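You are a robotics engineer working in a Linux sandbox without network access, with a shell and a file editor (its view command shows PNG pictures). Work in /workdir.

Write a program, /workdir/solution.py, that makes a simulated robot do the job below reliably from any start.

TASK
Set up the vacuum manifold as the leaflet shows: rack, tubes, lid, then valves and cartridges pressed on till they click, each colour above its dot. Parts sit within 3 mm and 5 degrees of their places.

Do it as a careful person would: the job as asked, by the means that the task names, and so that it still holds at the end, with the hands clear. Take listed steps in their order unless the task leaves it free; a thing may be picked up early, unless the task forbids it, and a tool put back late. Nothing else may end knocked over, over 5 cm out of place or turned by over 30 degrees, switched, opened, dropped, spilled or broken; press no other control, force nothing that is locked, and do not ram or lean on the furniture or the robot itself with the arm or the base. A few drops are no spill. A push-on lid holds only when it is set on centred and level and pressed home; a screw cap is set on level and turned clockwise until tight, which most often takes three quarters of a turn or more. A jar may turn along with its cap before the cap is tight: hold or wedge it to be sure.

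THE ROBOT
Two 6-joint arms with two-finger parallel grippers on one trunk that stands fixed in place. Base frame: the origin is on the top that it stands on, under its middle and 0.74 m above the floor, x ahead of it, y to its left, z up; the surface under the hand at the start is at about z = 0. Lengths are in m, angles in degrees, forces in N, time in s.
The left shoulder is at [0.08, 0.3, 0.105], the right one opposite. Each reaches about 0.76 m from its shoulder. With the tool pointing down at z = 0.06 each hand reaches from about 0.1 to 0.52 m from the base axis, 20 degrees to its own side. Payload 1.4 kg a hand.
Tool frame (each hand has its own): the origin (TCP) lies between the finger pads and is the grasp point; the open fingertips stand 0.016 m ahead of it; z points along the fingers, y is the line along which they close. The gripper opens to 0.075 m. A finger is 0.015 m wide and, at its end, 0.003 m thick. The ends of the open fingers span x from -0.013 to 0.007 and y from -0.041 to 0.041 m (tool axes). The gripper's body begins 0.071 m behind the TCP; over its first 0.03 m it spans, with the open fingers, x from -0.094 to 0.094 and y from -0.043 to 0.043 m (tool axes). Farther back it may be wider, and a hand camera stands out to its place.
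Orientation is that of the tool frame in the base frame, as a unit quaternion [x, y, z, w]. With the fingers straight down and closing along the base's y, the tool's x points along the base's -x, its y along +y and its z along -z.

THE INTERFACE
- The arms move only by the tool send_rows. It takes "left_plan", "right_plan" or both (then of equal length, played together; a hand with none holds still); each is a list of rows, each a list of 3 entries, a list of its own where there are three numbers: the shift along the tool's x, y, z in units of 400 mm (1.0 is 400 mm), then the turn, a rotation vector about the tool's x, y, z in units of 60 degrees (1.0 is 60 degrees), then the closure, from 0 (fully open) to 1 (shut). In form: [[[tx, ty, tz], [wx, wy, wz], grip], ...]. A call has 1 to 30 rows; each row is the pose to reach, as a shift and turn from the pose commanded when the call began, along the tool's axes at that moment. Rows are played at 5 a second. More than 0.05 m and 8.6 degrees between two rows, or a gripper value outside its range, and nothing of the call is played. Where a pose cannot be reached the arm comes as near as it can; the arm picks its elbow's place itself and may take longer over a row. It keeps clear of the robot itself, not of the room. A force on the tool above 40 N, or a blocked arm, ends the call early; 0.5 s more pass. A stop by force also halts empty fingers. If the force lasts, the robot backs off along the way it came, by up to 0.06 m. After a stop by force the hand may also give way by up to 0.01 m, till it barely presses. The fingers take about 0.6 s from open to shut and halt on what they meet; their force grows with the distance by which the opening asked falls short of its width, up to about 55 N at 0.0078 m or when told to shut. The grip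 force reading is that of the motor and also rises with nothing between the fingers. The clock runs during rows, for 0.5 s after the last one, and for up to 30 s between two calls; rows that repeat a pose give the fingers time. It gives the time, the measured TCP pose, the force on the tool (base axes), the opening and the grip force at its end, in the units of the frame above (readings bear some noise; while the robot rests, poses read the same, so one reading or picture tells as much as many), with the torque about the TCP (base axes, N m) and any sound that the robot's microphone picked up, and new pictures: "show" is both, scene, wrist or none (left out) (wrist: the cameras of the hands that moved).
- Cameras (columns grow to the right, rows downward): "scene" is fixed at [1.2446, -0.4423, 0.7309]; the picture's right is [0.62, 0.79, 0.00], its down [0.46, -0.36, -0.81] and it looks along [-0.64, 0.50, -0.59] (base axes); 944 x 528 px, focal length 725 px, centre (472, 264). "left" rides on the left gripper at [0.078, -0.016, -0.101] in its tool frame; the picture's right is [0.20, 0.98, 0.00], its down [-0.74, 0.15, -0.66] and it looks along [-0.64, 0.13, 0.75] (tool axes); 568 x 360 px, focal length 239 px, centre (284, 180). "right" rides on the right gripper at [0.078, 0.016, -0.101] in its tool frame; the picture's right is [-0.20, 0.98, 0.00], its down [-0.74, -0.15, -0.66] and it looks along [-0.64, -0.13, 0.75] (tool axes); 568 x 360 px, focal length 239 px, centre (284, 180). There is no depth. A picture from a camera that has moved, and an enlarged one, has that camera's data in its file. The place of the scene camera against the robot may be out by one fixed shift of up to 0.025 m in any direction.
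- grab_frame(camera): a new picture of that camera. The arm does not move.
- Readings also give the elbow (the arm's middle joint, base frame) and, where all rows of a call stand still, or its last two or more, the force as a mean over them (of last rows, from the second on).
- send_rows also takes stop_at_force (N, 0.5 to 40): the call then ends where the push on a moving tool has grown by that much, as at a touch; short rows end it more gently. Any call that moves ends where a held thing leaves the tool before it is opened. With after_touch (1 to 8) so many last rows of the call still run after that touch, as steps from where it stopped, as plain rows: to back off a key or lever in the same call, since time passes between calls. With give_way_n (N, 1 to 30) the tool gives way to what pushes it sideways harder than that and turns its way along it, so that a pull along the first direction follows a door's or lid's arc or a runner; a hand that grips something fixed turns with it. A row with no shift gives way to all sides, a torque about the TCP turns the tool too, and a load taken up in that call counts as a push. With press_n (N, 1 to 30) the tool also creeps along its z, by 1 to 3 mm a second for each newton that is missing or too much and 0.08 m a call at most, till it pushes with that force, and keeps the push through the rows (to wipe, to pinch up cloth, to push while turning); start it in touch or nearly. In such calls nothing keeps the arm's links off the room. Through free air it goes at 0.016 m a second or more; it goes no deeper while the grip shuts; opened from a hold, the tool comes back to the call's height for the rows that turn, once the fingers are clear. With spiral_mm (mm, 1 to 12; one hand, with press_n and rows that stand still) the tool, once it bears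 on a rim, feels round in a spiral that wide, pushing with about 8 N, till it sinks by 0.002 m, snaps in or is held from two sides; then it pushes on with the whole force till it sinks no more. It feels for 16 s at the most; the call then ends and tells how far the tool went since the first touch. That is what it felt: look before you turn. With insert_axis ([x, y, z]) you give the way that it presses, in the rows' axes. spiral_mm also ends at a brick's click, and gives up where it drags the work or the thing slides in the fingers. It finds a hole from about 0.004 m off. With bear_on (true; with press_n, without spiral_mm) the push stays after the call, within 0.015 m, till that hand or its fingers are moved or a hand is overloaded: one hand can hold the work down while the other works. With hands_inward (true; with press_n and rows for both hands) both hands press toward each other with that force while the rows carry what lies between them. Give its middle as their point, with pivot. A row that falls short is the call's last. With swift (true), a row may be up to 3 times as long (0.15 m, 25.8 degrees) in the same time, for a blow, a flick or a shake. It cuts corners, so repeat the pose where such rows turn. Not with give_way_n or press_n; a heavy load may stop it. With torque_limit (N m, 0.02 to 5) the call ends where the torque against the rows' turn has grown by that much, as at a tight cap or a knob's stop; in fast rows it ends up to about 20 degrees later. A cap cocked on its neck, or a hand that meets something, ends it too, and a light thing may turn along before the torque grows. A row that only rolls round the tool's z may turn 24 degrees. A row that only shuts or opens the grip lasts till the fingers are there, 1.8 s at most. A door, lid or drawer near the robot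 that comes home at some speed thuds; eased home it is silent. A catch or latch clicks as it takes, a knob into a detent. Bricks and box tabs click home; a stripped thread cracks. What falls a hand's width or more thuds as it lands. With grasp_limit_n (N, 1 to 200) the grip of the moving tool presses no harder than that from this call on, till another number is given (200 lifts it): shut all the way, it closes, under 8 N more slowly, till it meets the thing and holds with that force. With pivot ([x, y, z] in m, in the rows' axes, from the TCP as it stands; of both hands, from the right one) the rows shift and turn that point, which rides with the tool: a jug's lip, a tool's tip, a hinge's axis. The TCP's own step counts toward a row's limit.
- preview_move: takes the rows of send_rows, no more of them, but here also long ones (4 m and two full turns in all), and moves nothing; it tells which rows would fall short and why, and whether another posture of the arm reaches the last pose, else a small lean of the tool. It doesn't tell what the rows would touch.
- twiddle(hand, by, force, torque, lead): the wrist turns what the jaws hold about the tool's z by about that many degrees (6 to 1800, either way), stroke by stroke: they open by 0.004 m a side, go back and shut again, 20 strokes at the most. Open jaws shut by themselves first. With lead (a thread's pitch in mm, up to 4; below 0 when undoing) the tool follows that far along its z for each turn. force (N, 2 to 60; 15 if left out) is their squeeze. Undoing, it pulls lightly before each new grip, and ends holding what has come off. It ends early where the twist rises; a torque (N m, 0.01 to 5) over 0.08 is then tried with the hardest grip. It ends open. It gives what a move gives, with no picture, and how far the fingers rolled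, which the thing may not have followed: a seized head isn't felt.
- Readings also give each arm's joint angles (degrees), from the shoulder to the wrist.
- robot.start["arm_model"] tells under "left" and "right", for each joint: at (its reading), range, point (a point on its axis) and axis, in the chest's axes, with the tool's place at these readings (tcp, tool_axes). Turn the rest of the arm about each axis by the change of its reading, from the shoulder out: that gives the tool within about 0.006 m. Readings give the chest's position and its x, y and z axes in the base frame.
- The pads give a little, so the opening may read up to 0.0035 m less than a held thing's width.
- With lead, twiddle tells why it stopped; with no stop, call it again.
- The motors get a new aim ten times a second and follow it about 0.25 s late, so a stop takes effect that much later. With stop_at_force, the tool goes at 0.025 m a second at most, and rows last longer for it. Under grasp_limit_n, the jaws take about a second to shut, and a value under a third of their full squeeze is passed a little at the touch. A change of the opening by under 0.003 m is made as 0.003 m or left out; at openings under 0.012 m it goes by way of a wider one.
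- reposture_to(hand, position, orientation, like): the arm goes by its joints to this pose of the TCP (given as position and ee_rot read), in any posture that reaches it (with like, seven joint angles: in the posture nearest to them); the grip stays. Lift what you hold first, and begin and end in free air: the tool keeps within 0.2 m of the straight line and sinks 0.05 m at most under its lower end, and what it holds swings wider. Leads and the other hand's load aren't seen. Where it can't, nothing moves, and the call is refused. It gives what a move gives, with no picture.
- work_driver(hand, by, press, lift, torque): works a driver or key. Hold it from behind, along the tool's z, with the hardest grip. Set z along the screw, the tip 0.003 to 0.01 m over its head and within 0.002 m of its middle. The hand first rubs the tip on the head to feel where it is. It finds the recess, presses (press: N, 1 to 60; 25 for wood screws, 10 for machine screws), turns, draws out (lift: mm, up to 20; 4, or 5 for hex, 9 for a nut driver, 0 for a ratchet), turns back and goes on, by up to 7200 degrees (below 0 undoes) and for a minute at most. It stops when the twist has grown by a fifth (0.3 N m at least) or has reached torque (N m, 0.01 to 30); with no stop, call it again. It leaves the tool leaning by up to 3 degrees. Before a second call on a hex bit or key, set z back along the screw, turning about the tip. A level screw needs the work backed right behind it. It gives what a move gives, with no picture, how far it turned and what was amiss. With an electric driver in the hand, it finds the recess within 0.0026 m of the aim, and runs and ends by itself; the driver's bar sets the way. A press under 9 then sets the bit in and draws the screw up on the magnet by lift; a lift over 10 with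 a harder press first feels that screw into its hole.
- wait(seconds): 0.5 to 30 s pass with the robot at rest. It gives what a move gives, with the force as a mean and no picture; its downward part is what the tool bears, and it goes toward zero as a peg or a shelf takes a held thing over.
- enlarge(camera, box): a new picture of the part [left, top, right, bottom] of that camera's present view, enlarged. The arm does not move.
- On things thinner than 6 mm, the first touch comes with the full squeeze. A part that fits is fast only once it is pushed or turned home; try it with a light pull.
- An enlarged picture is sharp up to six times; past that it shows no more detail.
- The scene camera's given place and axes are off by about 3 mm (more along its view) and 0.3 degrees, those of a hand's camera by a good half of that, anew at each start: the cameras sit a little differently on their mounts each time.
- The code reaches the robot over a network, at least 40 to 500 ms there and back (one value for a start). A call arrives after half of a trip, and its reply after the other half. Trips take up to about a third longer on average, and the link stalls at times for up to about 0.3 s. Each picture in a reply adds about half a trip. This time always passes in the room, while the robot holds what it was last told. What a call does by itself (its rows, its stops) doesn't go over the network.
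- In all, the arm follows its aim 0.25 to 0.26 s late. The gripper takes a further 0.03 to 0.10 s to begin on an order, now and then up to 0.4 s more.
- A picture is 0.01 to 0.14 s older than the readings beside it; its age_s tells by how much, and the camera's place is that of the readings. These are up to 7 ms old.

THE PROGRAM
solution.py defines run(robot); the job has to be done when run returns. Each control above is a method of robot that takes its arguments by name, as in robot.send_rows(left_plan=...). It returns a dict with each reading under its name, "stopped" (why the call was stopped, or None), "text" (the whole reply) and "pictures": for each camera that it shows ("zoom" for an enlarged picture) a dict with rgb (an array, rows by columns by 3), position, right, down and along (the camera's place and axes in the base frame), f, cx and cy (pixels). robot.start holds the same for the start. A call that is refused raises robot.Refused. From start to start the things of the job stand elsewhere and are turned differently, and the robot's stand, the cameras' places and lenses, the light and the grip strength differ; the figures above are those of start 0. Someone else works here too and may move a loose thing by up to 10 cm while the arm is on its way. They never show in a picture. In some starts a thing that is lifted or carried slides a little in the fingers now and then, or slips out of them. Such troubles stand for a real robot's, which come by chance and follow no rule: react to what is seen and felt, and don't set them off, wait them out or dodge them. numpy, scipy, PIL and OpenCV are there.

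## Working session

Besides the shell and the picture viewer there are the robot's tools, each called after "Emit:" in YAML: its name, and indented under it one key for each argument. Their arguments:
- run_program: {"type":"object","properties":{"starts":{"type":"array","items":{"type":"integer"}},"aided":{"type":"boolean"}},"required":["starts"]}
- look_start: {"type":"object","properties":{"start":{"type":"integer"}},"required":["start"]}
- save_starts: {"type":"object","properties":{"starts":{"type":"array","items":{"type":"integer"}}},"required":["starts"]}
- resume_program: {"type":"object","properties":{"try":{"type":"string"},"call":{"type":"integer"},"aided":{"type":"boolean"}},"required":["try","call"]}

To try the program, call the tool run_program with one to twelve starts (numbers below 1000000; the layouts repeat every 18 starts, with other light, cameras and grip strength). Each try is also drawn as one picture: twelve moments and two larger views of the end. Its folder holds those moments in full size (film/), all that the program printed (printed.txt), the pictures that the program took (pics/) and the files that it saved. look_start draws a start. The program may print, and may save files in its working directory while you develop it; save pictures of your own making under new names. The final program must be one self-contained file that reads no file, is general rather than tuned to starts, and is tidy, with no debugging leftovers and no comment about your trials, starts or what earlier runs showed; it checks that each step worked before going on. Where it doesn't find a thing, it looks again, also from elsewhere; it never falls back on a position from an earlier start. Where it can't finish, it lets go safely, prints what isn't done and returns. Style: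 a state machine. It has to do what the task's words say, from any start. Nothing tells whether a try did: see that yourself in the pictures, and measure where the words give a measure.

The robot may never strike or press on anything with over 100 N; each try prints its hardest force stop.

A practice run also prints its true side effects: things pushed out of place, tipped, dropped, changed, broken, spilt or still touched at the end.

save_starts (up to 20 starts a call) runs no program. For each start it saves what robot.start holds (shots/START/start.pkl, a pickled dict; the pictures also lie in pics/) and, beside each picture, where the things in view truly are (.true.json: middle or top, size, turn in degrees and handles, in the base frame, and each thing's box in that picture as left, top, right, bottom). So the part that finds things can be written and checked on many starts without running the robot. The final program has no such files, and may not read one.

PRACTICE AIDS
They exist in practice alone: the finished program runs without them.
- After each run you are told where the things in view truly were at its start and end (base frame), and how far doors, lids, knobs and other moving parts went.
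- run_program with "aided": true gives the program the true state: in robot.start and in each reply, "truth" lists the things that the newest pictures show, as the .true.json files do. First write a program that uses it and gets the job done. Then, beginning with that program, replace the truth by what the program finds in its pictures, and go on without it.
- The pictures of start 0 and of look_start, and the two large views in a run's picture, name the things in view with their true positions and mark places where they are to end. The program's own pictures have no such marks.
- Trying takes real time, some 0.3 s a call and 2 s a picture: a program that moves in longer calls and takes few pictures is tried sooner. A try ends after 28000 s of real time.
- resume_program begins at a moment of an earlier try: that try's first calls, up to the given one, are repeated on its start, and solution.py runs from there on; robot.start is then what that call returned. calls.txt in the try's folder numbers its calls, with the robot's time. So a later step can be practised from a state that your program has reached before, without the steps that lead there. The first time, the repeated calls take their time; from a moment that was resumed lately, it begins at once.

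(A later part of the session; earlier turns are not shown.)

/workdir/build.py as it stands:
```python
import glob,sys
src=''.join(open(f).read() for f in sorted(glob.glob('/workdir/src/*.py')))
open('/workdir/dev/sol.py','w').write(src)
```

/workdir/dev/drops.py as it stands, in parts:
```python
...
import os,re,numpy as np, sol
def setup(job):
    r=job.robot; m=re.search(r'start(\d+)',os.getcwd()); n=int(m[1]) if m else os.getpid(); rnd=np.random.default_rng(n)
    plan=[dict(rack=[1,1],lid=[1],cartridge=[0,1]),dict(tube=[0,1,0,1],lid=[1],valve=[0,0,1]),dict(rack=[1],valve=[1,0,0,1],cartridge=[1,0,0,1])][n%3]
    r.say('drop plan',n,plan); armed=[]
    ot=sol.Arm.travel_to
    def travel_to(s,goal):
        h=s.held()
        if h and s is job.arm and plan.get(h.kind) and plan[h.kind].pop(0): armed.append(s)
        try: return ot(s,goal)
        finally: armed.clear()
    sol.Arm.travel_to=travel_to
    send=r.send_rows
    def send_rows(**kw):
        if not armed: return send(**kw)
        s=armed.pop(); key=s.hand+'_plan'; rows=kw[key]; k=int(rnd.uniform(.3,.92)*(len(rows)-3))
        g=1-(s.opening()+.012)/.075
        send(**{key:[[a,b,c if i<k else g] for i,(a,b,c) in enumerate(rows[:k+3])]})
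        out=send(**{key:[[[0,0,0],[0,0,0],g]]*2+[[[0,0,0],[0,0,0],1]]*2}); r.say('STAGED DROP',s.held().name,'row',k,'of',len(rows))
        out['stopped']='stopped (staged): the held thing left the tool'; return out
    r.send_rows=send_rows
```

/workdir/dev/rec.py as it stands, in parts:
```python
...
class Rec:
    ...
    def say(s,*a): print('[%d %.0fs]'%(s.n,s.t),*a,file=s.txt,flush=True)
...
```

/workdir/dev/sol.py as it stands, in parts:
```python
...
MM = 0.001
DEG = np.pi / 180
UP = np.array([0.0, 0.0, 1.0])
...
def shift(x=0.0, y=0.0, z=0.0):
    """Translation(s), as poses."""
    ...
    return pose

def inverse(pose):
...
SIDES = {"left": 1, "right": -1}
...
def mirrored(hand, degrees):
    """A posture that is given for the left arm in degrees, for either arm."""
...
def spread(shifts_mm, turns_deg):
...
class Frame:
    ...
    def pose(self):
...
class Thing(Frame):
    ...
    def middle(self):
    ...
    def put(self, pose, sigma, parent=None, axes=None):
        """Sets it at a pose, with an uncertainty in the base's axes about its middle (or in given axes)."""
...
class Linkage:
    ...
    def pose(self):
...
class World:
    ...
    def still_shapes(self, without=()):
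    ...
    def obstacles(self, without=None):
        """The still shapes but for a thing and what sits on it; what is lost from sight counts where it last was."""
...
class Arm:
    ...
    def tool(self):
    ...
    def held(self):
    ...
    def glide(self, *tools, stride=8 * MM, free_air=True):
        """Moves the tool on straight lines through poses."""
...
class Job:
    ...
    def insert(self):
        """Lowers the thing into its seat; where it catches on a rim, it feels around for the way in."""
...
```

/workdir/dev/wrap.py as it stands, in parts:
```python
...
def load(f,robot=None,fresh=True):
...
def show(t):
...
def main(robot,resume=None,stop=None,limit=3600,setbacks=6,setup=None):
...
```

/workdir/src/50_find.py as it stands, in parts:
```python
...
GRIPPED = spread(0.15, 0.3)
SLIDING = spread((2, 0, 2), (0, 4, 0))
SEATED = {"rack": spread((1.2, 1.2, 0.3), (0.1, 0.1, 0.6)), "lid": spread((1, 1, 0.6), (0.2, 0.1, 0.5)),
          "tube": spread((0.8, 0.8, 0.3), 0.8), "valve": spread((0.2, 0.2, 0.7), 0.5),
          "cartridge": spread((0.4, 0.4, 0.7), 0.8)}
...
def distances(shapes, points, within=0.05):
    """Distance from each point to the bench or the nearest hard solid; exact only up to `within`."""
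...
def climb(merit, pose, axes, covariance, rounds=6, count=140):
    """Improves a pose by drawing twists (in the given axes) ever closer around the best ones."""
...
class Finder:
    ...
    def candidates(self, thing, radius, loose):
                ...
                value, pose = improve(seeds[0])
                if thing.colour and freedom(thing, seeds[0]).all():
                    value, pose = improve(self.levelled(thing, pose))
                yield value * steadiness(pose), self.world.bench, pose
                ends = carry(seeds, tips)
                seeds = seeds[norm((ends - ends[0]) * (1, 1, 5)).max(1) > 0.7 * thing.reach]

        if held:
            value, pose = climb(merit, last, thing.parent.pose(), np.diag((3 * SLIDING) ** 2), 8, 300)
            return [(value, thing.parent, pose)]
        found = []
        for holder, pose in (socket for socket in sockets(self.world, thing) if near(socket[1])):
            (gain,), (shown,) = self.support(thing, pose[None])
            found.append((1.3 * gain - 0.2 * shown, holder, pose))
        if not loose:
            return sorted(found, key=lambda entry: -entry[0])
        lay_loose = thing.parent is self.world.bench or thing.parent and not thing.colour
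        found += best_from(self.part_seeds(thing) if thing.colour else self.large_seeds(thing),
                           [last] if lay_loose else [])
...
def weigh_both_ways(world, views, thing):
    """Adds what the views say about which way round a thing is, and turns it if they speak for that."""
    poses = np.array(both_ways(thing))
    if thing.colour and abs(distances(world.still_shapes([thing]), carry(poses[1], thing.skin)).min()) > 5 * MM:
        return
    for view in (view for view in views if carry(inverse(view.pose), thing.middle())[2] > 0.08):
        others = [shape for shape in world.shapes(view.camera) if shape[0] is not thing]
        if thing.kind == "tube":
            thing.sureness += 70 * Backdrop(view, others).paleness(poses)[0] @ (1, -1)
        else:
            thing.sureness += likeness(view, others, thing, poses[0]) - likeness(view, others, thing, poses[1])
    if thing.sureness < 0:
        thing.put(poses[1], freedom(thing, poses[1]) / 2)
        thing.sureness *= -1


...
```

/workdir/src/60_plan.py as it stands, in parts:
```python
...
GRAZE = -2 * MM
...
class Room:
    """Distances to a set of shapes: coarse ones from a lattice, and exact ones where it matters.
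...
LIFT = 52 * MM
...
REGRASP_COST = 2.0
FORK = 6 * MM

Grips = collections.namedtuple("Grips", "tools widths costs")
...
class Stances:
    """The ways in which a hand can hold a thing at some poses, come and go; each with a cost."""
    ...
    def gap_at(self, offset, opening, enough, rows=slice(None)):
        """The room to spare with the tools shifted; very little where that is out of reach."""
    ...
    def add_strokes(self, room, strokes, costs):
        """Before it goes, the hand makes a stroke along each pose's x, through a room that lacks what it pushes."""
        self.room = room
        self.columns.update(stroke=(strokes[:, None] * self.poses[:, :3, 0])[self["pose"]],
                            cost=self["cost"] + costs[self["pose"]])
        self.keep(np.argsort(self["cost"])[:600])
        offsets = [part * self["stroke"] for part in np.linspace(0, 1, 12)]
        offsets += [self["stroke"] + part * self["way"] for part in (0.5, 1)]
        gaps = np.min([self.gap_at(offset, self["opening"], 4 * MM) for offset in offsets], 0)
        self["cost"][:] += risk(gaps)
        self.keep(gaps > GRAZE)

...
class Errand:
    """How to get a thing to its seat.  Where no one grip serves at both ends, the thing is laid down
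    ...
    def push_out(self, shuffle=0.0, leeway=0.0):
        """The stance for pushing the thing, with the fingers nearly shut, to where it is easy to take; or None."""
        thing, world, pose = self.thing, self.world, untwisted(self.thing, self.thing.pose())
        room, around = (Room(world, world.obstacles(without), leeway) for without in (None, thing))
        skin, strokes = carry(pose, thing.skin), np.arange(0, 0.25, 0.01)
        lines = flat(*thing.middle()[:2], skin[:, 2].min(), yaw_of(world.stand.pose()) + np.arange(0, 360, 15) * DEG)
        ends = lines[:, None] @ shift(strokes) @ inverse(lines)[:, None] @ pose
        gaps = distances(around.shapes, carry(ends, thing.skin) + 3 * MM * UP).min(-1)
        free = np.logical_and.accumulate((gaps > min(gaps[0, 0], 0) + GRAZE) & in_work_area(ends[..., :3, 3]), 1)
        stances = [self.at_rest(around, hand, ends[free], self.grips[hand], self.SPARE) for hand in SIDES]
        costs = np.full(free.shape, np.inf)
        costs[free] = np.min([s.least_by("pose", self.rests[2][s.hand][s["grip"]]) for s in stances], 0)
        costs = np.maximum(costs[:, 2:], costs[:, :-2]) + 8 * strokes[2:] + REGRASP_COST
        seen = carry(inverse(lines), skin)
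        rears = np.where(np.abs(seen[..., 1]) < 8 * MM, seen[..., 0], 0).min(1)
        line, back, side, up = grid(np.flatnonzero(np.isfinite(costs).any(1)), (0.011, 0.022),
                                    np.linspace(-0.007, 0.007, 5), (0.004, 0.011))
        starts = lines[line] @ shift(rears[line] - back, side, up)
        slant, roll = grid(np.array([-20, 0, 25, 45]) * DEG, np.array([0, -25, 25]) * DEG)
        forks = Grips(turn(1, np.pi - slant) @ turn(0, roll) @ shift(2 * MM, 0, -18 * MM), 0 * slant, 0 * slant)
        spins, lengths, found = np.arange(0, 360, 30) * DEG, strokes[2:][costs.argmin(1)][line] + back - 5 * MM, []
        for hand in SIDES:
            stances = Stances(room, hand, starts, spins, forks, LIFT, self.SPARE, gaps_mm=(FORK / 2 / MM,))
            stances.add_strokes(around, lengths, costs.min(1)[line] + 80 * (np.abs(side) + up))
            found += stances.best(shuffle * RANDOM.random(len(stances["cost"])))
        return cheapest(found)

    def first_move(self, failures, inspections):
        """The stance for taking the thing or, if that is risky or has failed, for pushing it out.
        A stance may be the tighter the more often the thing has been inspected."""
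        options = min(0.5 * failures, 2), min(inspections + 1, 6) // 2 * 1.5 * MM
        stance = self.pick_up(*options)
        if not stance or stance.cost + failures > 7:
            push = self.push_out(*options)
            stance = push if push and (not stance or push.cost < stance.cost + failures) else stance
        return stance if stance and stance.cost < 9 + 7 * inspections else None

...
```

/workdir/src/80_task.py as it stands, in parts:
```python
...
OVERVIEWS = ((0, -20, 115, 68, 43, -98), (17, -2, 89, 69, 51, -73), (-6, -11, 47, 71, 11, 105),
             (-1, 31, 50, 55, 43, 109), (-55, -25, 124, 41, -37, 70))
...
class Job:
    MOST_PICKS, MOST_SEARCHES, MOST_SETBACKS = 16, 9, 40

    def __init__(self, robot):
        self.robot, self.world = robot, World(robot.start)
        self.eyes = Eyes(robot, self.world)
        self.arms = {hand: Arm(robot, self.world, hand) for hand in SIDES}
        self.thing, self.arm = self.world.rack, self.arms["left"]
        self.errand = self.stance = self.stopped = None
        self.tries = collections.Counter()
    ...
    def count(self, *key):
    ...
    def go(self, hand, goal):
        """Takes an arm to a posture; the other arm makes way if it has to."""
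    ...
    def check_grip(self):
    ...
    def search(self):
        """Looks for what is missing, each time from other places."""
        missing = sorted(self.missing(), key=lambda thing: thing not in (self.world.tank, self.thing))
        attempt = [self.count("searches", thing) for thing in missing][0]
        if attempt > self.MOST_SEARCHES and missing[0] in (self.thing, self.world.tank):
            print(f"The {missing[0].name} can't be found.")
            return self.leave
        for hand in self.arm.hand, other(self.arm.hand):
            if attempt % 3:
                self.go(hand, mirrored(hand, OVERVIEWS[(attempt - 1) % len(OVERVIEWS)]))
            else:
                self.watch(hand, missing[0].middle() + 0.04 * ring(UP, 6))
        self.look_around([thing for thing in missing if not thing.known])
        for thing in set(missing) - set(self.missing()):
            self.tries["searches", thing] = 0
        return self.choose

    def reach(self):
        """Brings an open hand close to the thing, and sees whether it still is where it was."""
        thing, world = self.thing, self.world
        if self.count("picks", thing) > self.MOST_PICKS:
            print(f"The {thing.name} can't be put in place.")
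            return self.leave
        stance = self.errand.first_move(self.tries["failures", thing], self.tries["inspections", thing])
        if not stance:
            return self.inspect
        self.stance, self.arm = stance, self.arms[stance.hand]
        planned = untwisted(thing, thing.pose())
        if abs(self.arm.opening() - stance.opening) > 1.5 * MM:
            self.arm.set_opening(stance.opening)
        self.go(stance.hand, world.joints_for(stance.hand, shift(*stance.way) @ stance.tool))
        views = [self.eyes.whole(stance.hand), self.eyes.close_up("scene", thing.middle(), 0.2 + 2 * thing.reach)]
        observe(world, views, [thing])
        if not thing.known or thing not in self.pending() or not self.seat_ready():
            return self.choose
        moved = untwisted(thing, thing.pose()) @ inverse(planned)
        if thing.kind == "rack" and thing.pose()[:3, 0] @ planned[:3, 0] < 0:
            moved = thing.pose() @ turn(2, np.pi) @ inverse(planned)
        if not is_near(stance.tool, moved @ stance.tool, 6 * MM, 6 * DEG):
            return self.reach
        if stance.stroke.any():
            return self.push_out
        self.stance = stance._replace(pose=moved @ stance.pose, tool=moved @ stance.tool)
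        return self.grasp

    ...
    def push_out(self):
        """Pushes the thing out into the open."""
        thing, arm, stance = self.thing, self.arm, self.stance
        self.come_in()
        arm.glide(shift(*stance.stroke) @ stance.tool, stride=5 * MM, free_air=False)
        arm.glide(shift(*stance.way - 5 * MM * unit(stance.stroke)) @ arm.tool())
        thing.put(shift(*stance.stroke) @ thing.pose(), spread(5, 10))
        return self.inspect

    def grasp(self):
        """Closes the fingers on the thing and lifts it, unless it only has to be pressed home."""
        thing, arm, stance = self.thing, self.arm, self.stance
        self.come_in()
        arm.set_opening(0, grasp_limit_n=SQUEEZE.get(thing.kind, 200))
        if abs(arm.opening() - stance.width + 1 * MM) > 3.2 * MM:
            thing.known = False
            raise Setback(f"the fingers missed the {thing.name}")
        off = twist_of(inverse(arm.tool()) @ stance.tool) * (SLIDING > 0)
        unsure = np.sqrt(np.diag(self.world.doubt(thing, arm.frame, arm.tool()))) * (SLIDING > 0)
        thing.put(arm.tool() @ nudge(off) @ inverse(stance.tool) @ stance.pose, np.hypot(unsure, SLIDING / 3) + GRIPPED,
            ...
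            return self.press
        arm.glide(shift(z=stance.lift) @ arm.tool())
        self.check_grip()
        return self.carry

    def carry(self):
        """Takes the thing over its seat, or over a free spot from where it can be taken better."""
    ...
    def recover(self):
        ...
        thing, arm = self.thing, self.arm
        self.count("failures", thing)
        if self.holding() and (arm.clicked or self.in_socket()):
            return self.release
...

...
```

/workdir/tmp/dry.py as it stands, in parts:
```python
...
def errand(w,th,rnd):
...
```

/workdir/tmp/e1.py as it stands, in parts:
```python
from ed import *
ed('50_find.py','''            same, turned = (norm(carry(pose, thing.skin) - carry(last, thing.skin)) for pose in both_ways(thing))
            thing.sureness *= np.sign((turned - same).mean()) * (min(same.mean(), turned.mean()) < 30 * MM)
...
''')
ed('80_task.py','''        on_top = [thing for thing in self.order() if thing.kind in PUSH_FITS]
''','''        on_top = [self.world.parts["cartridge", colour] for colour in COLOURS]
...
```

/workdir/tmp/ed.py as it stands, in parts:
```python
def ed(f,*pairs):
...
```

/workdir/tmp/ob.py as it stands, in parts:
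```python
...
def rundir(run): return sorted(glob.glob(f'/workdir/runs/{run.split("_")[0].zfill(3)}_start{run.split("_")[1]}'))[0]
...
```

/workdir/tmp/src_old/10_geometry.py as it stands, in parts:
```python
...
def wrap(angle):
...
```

```bash
cd /workdir/tmp; python3 - <<'E'
from ed import *
ed('50_find.py','''    if thing.colour and abs(distances(world.still_shapes([thing]), carry(poses[1], thing.skin)).min()) > 5 * MM:
''','''    if thing.colour and not -3 < distances(world.still_shapes([thing]), carry(poses[1], thing.skin)).min() / MM < 5:
''',
'''            value, pose = climb(merit, last, thing.parent.pose(), np.diag((3 * SLIDING) ** 2), 8, 300)
            return [(value, thing.parent, pose)]
''','''            value, pose = max((climb(merit, last, thing.parent.pose(), np.diag(slip ** 2), 8, 300)
                               for slip in (3 * SLIDING, SWINGING)), key=lambda entry: entry[0])
            return [(value, thing.parent, pose)]
''','''SLIDING = spread((2, 0, 2), (0, 4, 0))
''','''SLIDING = spread((2, 0, 2), (0, 4, 0))
SWINGING = spread((3, 0, 3), (0, 30, 0))
''')
ed('80_task.py','''                self.go(hand, mirrored(hand, OVERVIEWS[(attempt - 1) % len(OVERVIEWS)]))
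''','''                overview = attempt - 1 + self.tries["picks", self.thing] // 3
                self.go(hand, mirrored(hand, OVERVIEWS[overview % len(OVERVIEWS)]))
''')
ed('60_plan.py','''        """Before it goes, the hand makes a stroke along each pose's x, through a room that lacks what it pushes."""
''','''        """Before it goes, the hand makes a stroke along each pose's x, through a room that lacks what it pushes.
        The fingers may go on brushing against something, but not run into it."""
''','''np.argsort(self["cost"])[:600]''','''np.argsort(self["cost"])[:1500]''',
'''        gaps = np.min([self.gap_at(offset, self["opening"], 4 * MM) for offset in offsets], 0)
''','''        gaps = np.array([self.gap_at(offset, self["opening"], 4 * MM) for offset in offsets])
        gaps = gaps.min(0) - np.clip(gaps[0], 2 * GRAZE, 0)
''',
'''        room, around = (Room(world, world.obstacles(without), leeway) for without in (None, thing))
''','''        room, around = Room(world, world.obstacles(), leeway), Room(world, world.obstacles(thing))
''','np.array([0, -25, 25]) * DEG)','np.array([0, -11, 11, -25, 25]) * DEG)',
'''        for hand in SIDES:
            stances = Stances(room, hand, starts, spins, forks, LIFT, self.SPARE, gaps_mm=(FORK / 2 / MM,))
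''','''        for hand, gap_mm in itertools.product(SIDES, (3, 0.5)[:1 + (leeway > 0)]):
            stances = Stances(room, hand, starts, spins, forks, LIFT, self.SPARE, gaps_mm=(gap_mm,))
''','FORK = 6 * MM\n','')
E
cd ..; python3 build.py; cd tmp; cat ps.py; cat > ps2.py <<'E'
from ob import *
import resource
for a in sys.argv[1:]:
    run,n=a.split(':'); job=W.load(f'{rundir(run)}/snap/s{n}.pkl')[0]; w=job.world; th=job.thing
    e=Errand(w,th); e.rests; S=inverse(w.stand.pose()); print(a,W.show(th),carry(S,th.middle())*1000)
    for lw in (0,1.5,3):
        t=time.time(); s=e.push_out(0,lw*MM)
        print('  ',lw,s and (s.hand,'%.1f'%s.cost,'tip',carry(S@s.tool,.018*UP)*1000,'z',(S@s.tool)[:3,2]*10,'stroke',S[:3,:3]@s.stroke*1000,round(s.opening*1000)),'%.0fs'%(time.time()-t),resource.getrusage(0).ru_maxrss//1000,flush=True)
E
grep -H "PUSH_OUT" /workdir/runs/0{16,17,18,20}_*/trace.txt | sed 's/.workdir.runs.//; s/.trace.txt//' | cut -c1-170; timeout 400 python3 ps2.py 20_55:278
```

```text
from ob import *
for a,nm in zip(sys.argv[1::2],sys.argv[2::2]):
    run,n=a.split(':')
    job,_=W.load(rundir(run)+f'/snap/s{n}.pkl'); w=job.world; th=[t for t in w.everything if t.name==nm][0]; print(W.show(th))
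    e=Errand(w,th); e.rests; S=inverse(w.stand.pose())
    for lw in (0,1.5):
      for f in e.pick_up,e.push_out:
        t=time.time(); s=f(0,lw*MM); print(lw,f.__name__,'%.1fs'%(time.time()-t),*(s and (s.hand,'tip',carry(S@s.tool,(0,0,.018))*1000,'dir',s.pose[:2,0],'stroke',round(s.stroke*1000),'z',(S@s.tool)[:3,2]*100,'open %.0f'%(s.opening*1000),'cost',round(s.cost,1),s.way*1000) or ()))
017_start40:[424 973s] PUSH_OUT  green cartridge@bench [253.6  50.1  16.9] l87.3 y-172.3 left stroke [-96.    0.2   0. ] cost 6.2 
017_start40:[439 1026s] PUSH_OUT  green cartridge@bench [237.9  48.2  16.9] l87.4 y-175.3 left stroke [-96.    0.2   0. ] cost 5.5 
017_start40:[448 1057s] PUSH_OUT  yellow cartridge@bench [236.9  -9.4  19.8] l87.9 y-170.2 left stroke [-86.    0.1   0. ] cost 5.2 
017_start46:[317 715s] PUSH_OUT  yellow valve@bench [403.8 -45.9   7.8] l90.0 y2.8 right stroke [   0. -107.    0.] cost 6.5 
017_start48:[525 1263s] PUSH_OUT  green cartridge@bench [277.6  42.2  16.4] l87.2 y177.7 left stroke [-126.    -0.3    0. ] cost 7.2 
017_start48:[541 1318s] PUSH_OUT  green cartridge@bench [214.8  42.7  16.8] l87.2 y179.0 left stroke [-66.   -0.2   0. ] cost 5.9 
017_start49:[313 719s] PUSH_OUT  yellow valve@bench [432.7 -31.9   7.7] l90.1 y15.7 right stroke [ -38.6 -141.9    0. ] cost 6.2 
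020_start54:[537 1261s] PUSH_OUT  yellow cartridge@bench [302.3  53.9  16.8] l87.4 y-0.7 left stroke [-186.     0.1    0. ] cost 8.4 
020_start54:[544 1278s] PUSH_OUT  yellow cartridge@bench [302.2  53.2  16.8] l87.5 y-0.9 left stroke [-186.    0.    0.] cost 8.3 
020_start55:[278 680s] PUSH_OUT  yellow tube@bench [339.   46.1  15.8] l89.9 y3.1 left stroke [-237.    -0.3    0. ] cost 17.9 
020_start55:[302 770s] PUSH_OUT  yellow tube@bench [279.2  49.8  15.8] l90.0 y-2.3 left stroke [56.  -1.8  0. ] cost 8.7 
020_start55:[331 851s] PUSH_OUT  yellow tube@bench [291.7  51.5  15.8] l89.9 y-2.6 left stroke [36.  -1.2  0. ] cost 7.7 
020_start57:[515 1326s] PUSH_OUT  green cartridge@bench [359.3  47.2  16.4] l87.8 y7.4 left stroke [77.  -0.3  0. ] cost 8.7 
020_start60:[96 265s] PUSH_OUT  rack@bench [713.9 103.9  55.1] l3.0 y3.2 left stroke [83.  22.7  0. ] cost 12.8 
020_start60:[294 692s] PUSH_OUT  lid@bench [406.5 308.4  31.2] l2.5 y133.8 left stroke [-209.4  -57.     0. ] cost 7.2 
020_start61:[335 952s] PUSH_OUT  green tube@bench [ 337.7 -198.8    7.9] l89.8 y-103.5 right stroke [26.  26.3  0. ] cost 4.7 
020_start61:[347 999s] PUSH_OUT  green tube@bench [ 341.4 -195.7    7.8] l90.1 y-103.1 right stroke [ 9.4 35.8  0. ] cost 4.7 
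020_start61:[365 1095s] PUSH_OUT  green tube@bench [ 345.3 -176.3    7.9] l89.9 y-103.1 right stroke [ 26.3 -26.    0. ] cost 4.7 
20_55:278 yellow tube@bench [339.   46.1  15.8] l89.9 y3.1 [50.  25.2 15.8]
   0 ('left', '12.5', 'tip', array([109.6,  25.2,  18. ]), 'z', array([ 4.1, -1.9, -8.9]), 'stroke', array([-226.,   -0.,    0.]), 6) 2s 248
   1.5 ('left', '12.2', 'tip', array([109.6,  25.2,  18. ]), 'z', array([ 4.1, -1.9, -8.9]), 'stroke', array([-226.,   -0.,    0.]), 6) 3s 248
   3 ('left', '12.2', 'tip', array([109.6,  25.2,  18. ]), 'z', array([ 4.1, -1.9, -8.9]), 'stroke', array([-226.,   -0.,    0.]), 6) 3s 248
```

```bash
cd /workdir/tmp; python3 - <<'E'
from ed import *
ed('60_plan.py','def first_move(self, failures, inspections):','def first_move(self, failures, misses, inspections):',
'''        """The stance for taking the thing or, if that is risky or has failed, for pushing it out.
''','''        """The stance for taking the thing or, if that is risky or has failed where it lies, for pushing it out.
''','stance.cost + failures > 7','stance.cost + misses > 7','stance.cost + failures) else','stance.cost + misses) else')
ed('80_task.py','''self.errand.first_move(self.tries["failures", thing], self.tries["inspections", thing])''',
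'''self.errand.first_move(*(self.tries[key, thing] for key in ("failures", "misses", "inspections")))''',
'''        thing.put(shift(*stance.stroke) @ thing.pose(), spread(5, 10))
''','''        thing.put(shift(*stance.stroke) @ thing.pose(), spread(5, 10))
        self.tries["misses", thing] = 0
''','''        arm.glide(shift(z=stance.lift) @ arm.tool())
        self.check_grip()
''','''        arm.glide(shift(z=stance.lift) @ arm.tool())
        self.check_grip()
        self.tries["misses", thing] = 0
''','''        self.count("failures", thing)
''','''        self.tries.update([("failures", thing), ("misses", thing)])
''','= 16, 9, 40','= 24, 9, 40')
E
cd ..; python3 build.py; cd tmp; (python3 ps2.py 17_40:424 17_40:448 17_46:317 17_48:525 > a.txt 2>&1 &); python3 ps2.py 17_49:313 20_54:537 20_57:515 20_60:96 | cut -c1-150; sleep 5; cat a.txt | cut -c1-150; sh tr.sh 20_60 49 125 'settle|REACH' | cut -c1-150
```

```text
17_49:313 yellow valve@bench [432.7 -31.9   7.7] l90.1 y15.7 [143.8 -49.3   7.8]
   0 ('right', '6.2', 'tip', array([152.3, -17.7,   9.5]), 'z', array([ 5.7,  5.1, -6.4]), 'stroke', array([ -38., -142.,    0.]), 6) 3s 248
   1.5 ('right', '6.2', 'tip', array([149.4, -28.3,   9.5]), 'z', array([ 5.7,  5.1, -6.4]), 'stroke', array([ -35.2, -131.4,    0. ]), 6) 5s 248
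   3 ('right', '6.2', 'tip', array([149.4, -28.3,   9.5]), 'z', array([ 5.7,  5.1, -6.4]), 'stroke', array([ -35.2, -131.4,    0. ]), 6) 5s 248
20_54:537 yellow cartridge@bench [302.3  53.9  16.8] l87.4 y-0.7 [10.6 36.5 16.8]
   0 ('left', '11.0', 'tip', array([57. , 33. , 18.9]), 'z', array([  0.,  -0., -10.]), 'stroke', array([-186. ,   -0. ,   -0.1]), 6) 2s 248
   1.5 ('left', '9.3', 'tip', array([57. , 29.5, 18.9]), 'z', array([ 0. , -1.9, -9.8]), 'stroke', array([-186. ,   -0. ,   -0.1]), 1) 4s 248
   3 ('left', '8.8', 'tip', array([57. , 29.5, 18.9]), 'z', array([ 0. , -1.9, -9.8]), 'stroke', array([-186. ,   -0. ,   -0.1]), 6) 5s 248
20_57:515 green cartridge@bench [359.3  47.2  16.4] l87.8 y7.4 [84.9 27.6 16.4]
   0 ('right', '8.7', 'tip', array([23.9, 34.6, 18.2]), 'z', array([ 0. ,  1.9, -9.8]), 'stroke', array([67.,  0.,  0.]), 6) 3s 248
   1.5 ('right', '8.7', 'tip', array([23.9, 34.6, 18.2]), 'z', array([ 0. ,  1.9, -9.8]), 'stroke', array([67.,  0.,  0.]), 6) 7s 248
   3 ('right', '8.7', 'tip', array([23.9, 34.6, 18.2]), 'z', array([ 0. ,  1.9, -9.8]), 'stroke', array([67.,  0.,  0.]), 6) 7s 248
20_60:96 rack@bench [713.9 103.9  55.1] l3.0 y3.2 [425.7  84.8  55.3]
   0 ('left', '7.1', 'tip', array([307.7,  53.9,  11. ]), 'z', array([ 5.1, -5.7, -6.4]), 'stroke', array([84. , 22.5,  0. ]), 6) 2s 322
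   1.5 ('left', '7.1', 'tip', array([307.7,  53.9,  11. ]), 'z', array([ 5.1, -5.7, -6.4]), 'stroke', array([84. , 22.5,  0. ]), 6) 2s 322
   3 ('left', '7.1', 'tip', array([307.7,  53.9,  11. ]), 'z', array([ 5.1, -5.7, -6.4]), 'stroke', array([84. , 22.5,  0. ]), 6) 2s 322
17_40:424 green cartridge@bench [253.6  50.1  16.9] l87.3 y-172.3 [-39.5  30.7  16.9]
   0 ('right', '6.1', 'tip', array([ 6.4, 34.2, 19. ]), 'z', array([ 0. ,  1.9, -9.8]), 'stroke', array([-96.,  -0.,  -0.]), 6) 1s 248
   1.5 ('right', '6.1', 'tip', array([ 6.4, 34.2, 19. ]), 'z', array([ 0. ,  1.9, -9.8]), 'stroke', array([-96.,  -0.,  -0.]), 6) 2s 248
   3 ('right', '6.1', 'tip', array([ 6.4, 34.2, 19. ]), 'z', array([ 0. ,  1.9, -9.8]), 'stroke', array([-96.,  -0.,  -0.]), 6) 3s 248
17_40:448 yellow cartridge@bench [236.9  -9.4  19.8] l87.9 y-170.2 [-56.1 -28.6  19.9]
   0 ('right', '4.9', 'tip', array([-10.3, -28.7,  14.6]), 'z', array([-0. ,  1.9, -9.8]), 'stroke', array([-86.,   0.,   0.]), 6) 5s 248
   1.5 ('right', '4.9', 'tip', array([-10.3, -28.7,  14.6]), 'z', array([-0. ,  1.9, -9.8]), 'stroke', array([-86.,   0.,   0.]), 6) 9s 248
   3 ('right', '4.9', 'tip', array([-10.3, -28.7,  14.6]), 'z', array([-0. ,  1.9, -9.8]), 'stroke', array([-86.,   0.,   0.]), 6) 9s 248
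17_46:317 yellow valve@bench [403.8 -45.9   7.8] l90.0 y2.8 [117.6 -65.1   7.9]
   0 ('right', '6.5', 'tip', array([121.8, -36.1,   9.7]), 'z', array([ 0.5,  7.7, -6.4]), 'stroke', array([   0., -107.,    0.]), 6) 3s 248
   1.5 ('right', '6.5', 'tip', array([122. , -47.4,  10.3]), 'z', array([ 1.7,  5.4, -8.2]), 'stroke', array([  0., -96.,   0.]), 6) 6s 248
   3 ('right', '6.5', 'tip', array([122. , -47.4,  10.3]), 'z', array([ 1.7,  5.4, -8.2]), 'stroke', array([  0., -96.,   0.]), 6) 6s 248
17_48:525 green cartridge@bench [277.6  42.2  16.4] l87.2 y177.7 [-8.8 23.7 16.5]
   0 ('left', '7.0', 'tip', array([37.2, 30.7, 18.8]), 'z', array([  0.,  -0., -10.]), 'stroke', array([-126.,   -0.,   -0.]), 6) 2s 265
   1.5 ('left', '6.9', 'tip', array([37.2, 30.7, 18.8]), 'z', array([  0.,  -0., -10.]), 'stroke', array([-126.,   -0.,   -0.]), 6) 3s 265
[51] look 2.1s left hand [ 0.7 -1.2 0.1] 
[51] GRASP rack@bench [526.4 208.4 58.7] l0.2 y-10.1 left slant 67 at [-5.4 0. 91.1] open 30 cost 1.3 q [-12. 6. 129. -22. -2. -0.] 
[55] CARRY w 13.3 
[57] STAGED DROP rack row 6 of 16
[57] !! Setback: the left arm stopped (staged): the held thing left the tool
[57] SEARCH 
[64] look 9.6s left hand [ 0.1 0.4 -0. ] rack@bench [576.4 117.5 58.1] l0.2 y-9.4;
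[68] look 1.8s left hand [ 0.3 1. -0.2] 
[68] GRASP rack@bench [575.9 117.2 58.2] l0.5 y-9.2 left slant 75 at [-5.3 0. 90.4] open 30 cost 1.6 q [-24. 22. 118. -34. -14. -4.] 
[74] CARRY w 13.3 
[75] send_rows TEXT ['heard: thud'] None
[76] STAGED DROP rack row 7 of 28
[76] !! Setback: the left arm stopped (staged): the held thing left the tool
[76] SEARCH 
[86] look 4.3s left hand [0. 0.1 0. ] rack@bench [718.8 102.9 56.7] l1.7 y1.4;
[86] INSPECT 
[89] look 1.3s left hand [ 0.2 0.5 -0. ] rack@bench [713.5 104.1 55.1] l2.9 y3.1;
[96] look 1.4s left hand [ 1.7 1.3 -0.5] 
[96] PUSH_OUT rack@bench [713.9 103.9 55.1] l3.0 y3.2 left stroke [83. 22.7 0. ] cost 12.8 
[100] INSPECT 
[103] look 1.3s left hand [-0.7 -0.6 0.1] rack@bench [776.6 126.1 50.5] l0.5 y8.1;
[108] look 1.0s left hand [-0. 0.3 0.3] 
[108] GRASP rack@bench [776.3 126.3 50.1] l0.5 y8.1 left slant 82 at [-11.2 -0. 90.6] open 30 cost 3.6 q [-20. 65. 50. -16. -28. -4.] 
[111] CARRY w 13.3 
[117] look 0.7s left hand [ 1.3 -1.4 -2.3] inhand [-1.2 0. -0.4 0.1 0.6 -0.1];
[125] look 0.8s left hand [-0.3 -0.2 -0.3] inhand [-0.2 0. -0.2 -0.1 -0.2 -0. ];
```

```bash
cd /workdir; python3 - <<'E'
s=open('dev/drops.py').read()
s=s.replace("def setup(job):","def setup(job,plans=None):")
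s=s.replace("    r.say('drop plan'","    if plans: plan={k:list(v) for k,v in plans[n%len(plans)].items()}\n    r.say('drop plan'")
s=s.replace("        h=s.held()\n","        h=s.held()\n        if h and job.errand.tipped_over: plan[h.kind]=[]\n")
open('dev/drops.py','w').write(s)
E
cat > solution.py <<'E'
import sys; sys.path.insert(0,'/workdir/dev')
import wrap, drops
PLANS=[dict(rack=[1,1,1],tube=[0,1,0,0,1],lid=[1,1]),dict(rack=[1,1,1],tube=[1,0,0,1],lid=[1,1])]
def run(robot): wrap.main(robot,limit=3600,setbacks=18,setup=lambda j:drops.setup(j,PLANS),stop=lambda j,nm:nm=='reach' and j.thing.kind=='valve')
E
python3 build.py
```

```text
(no output)
```

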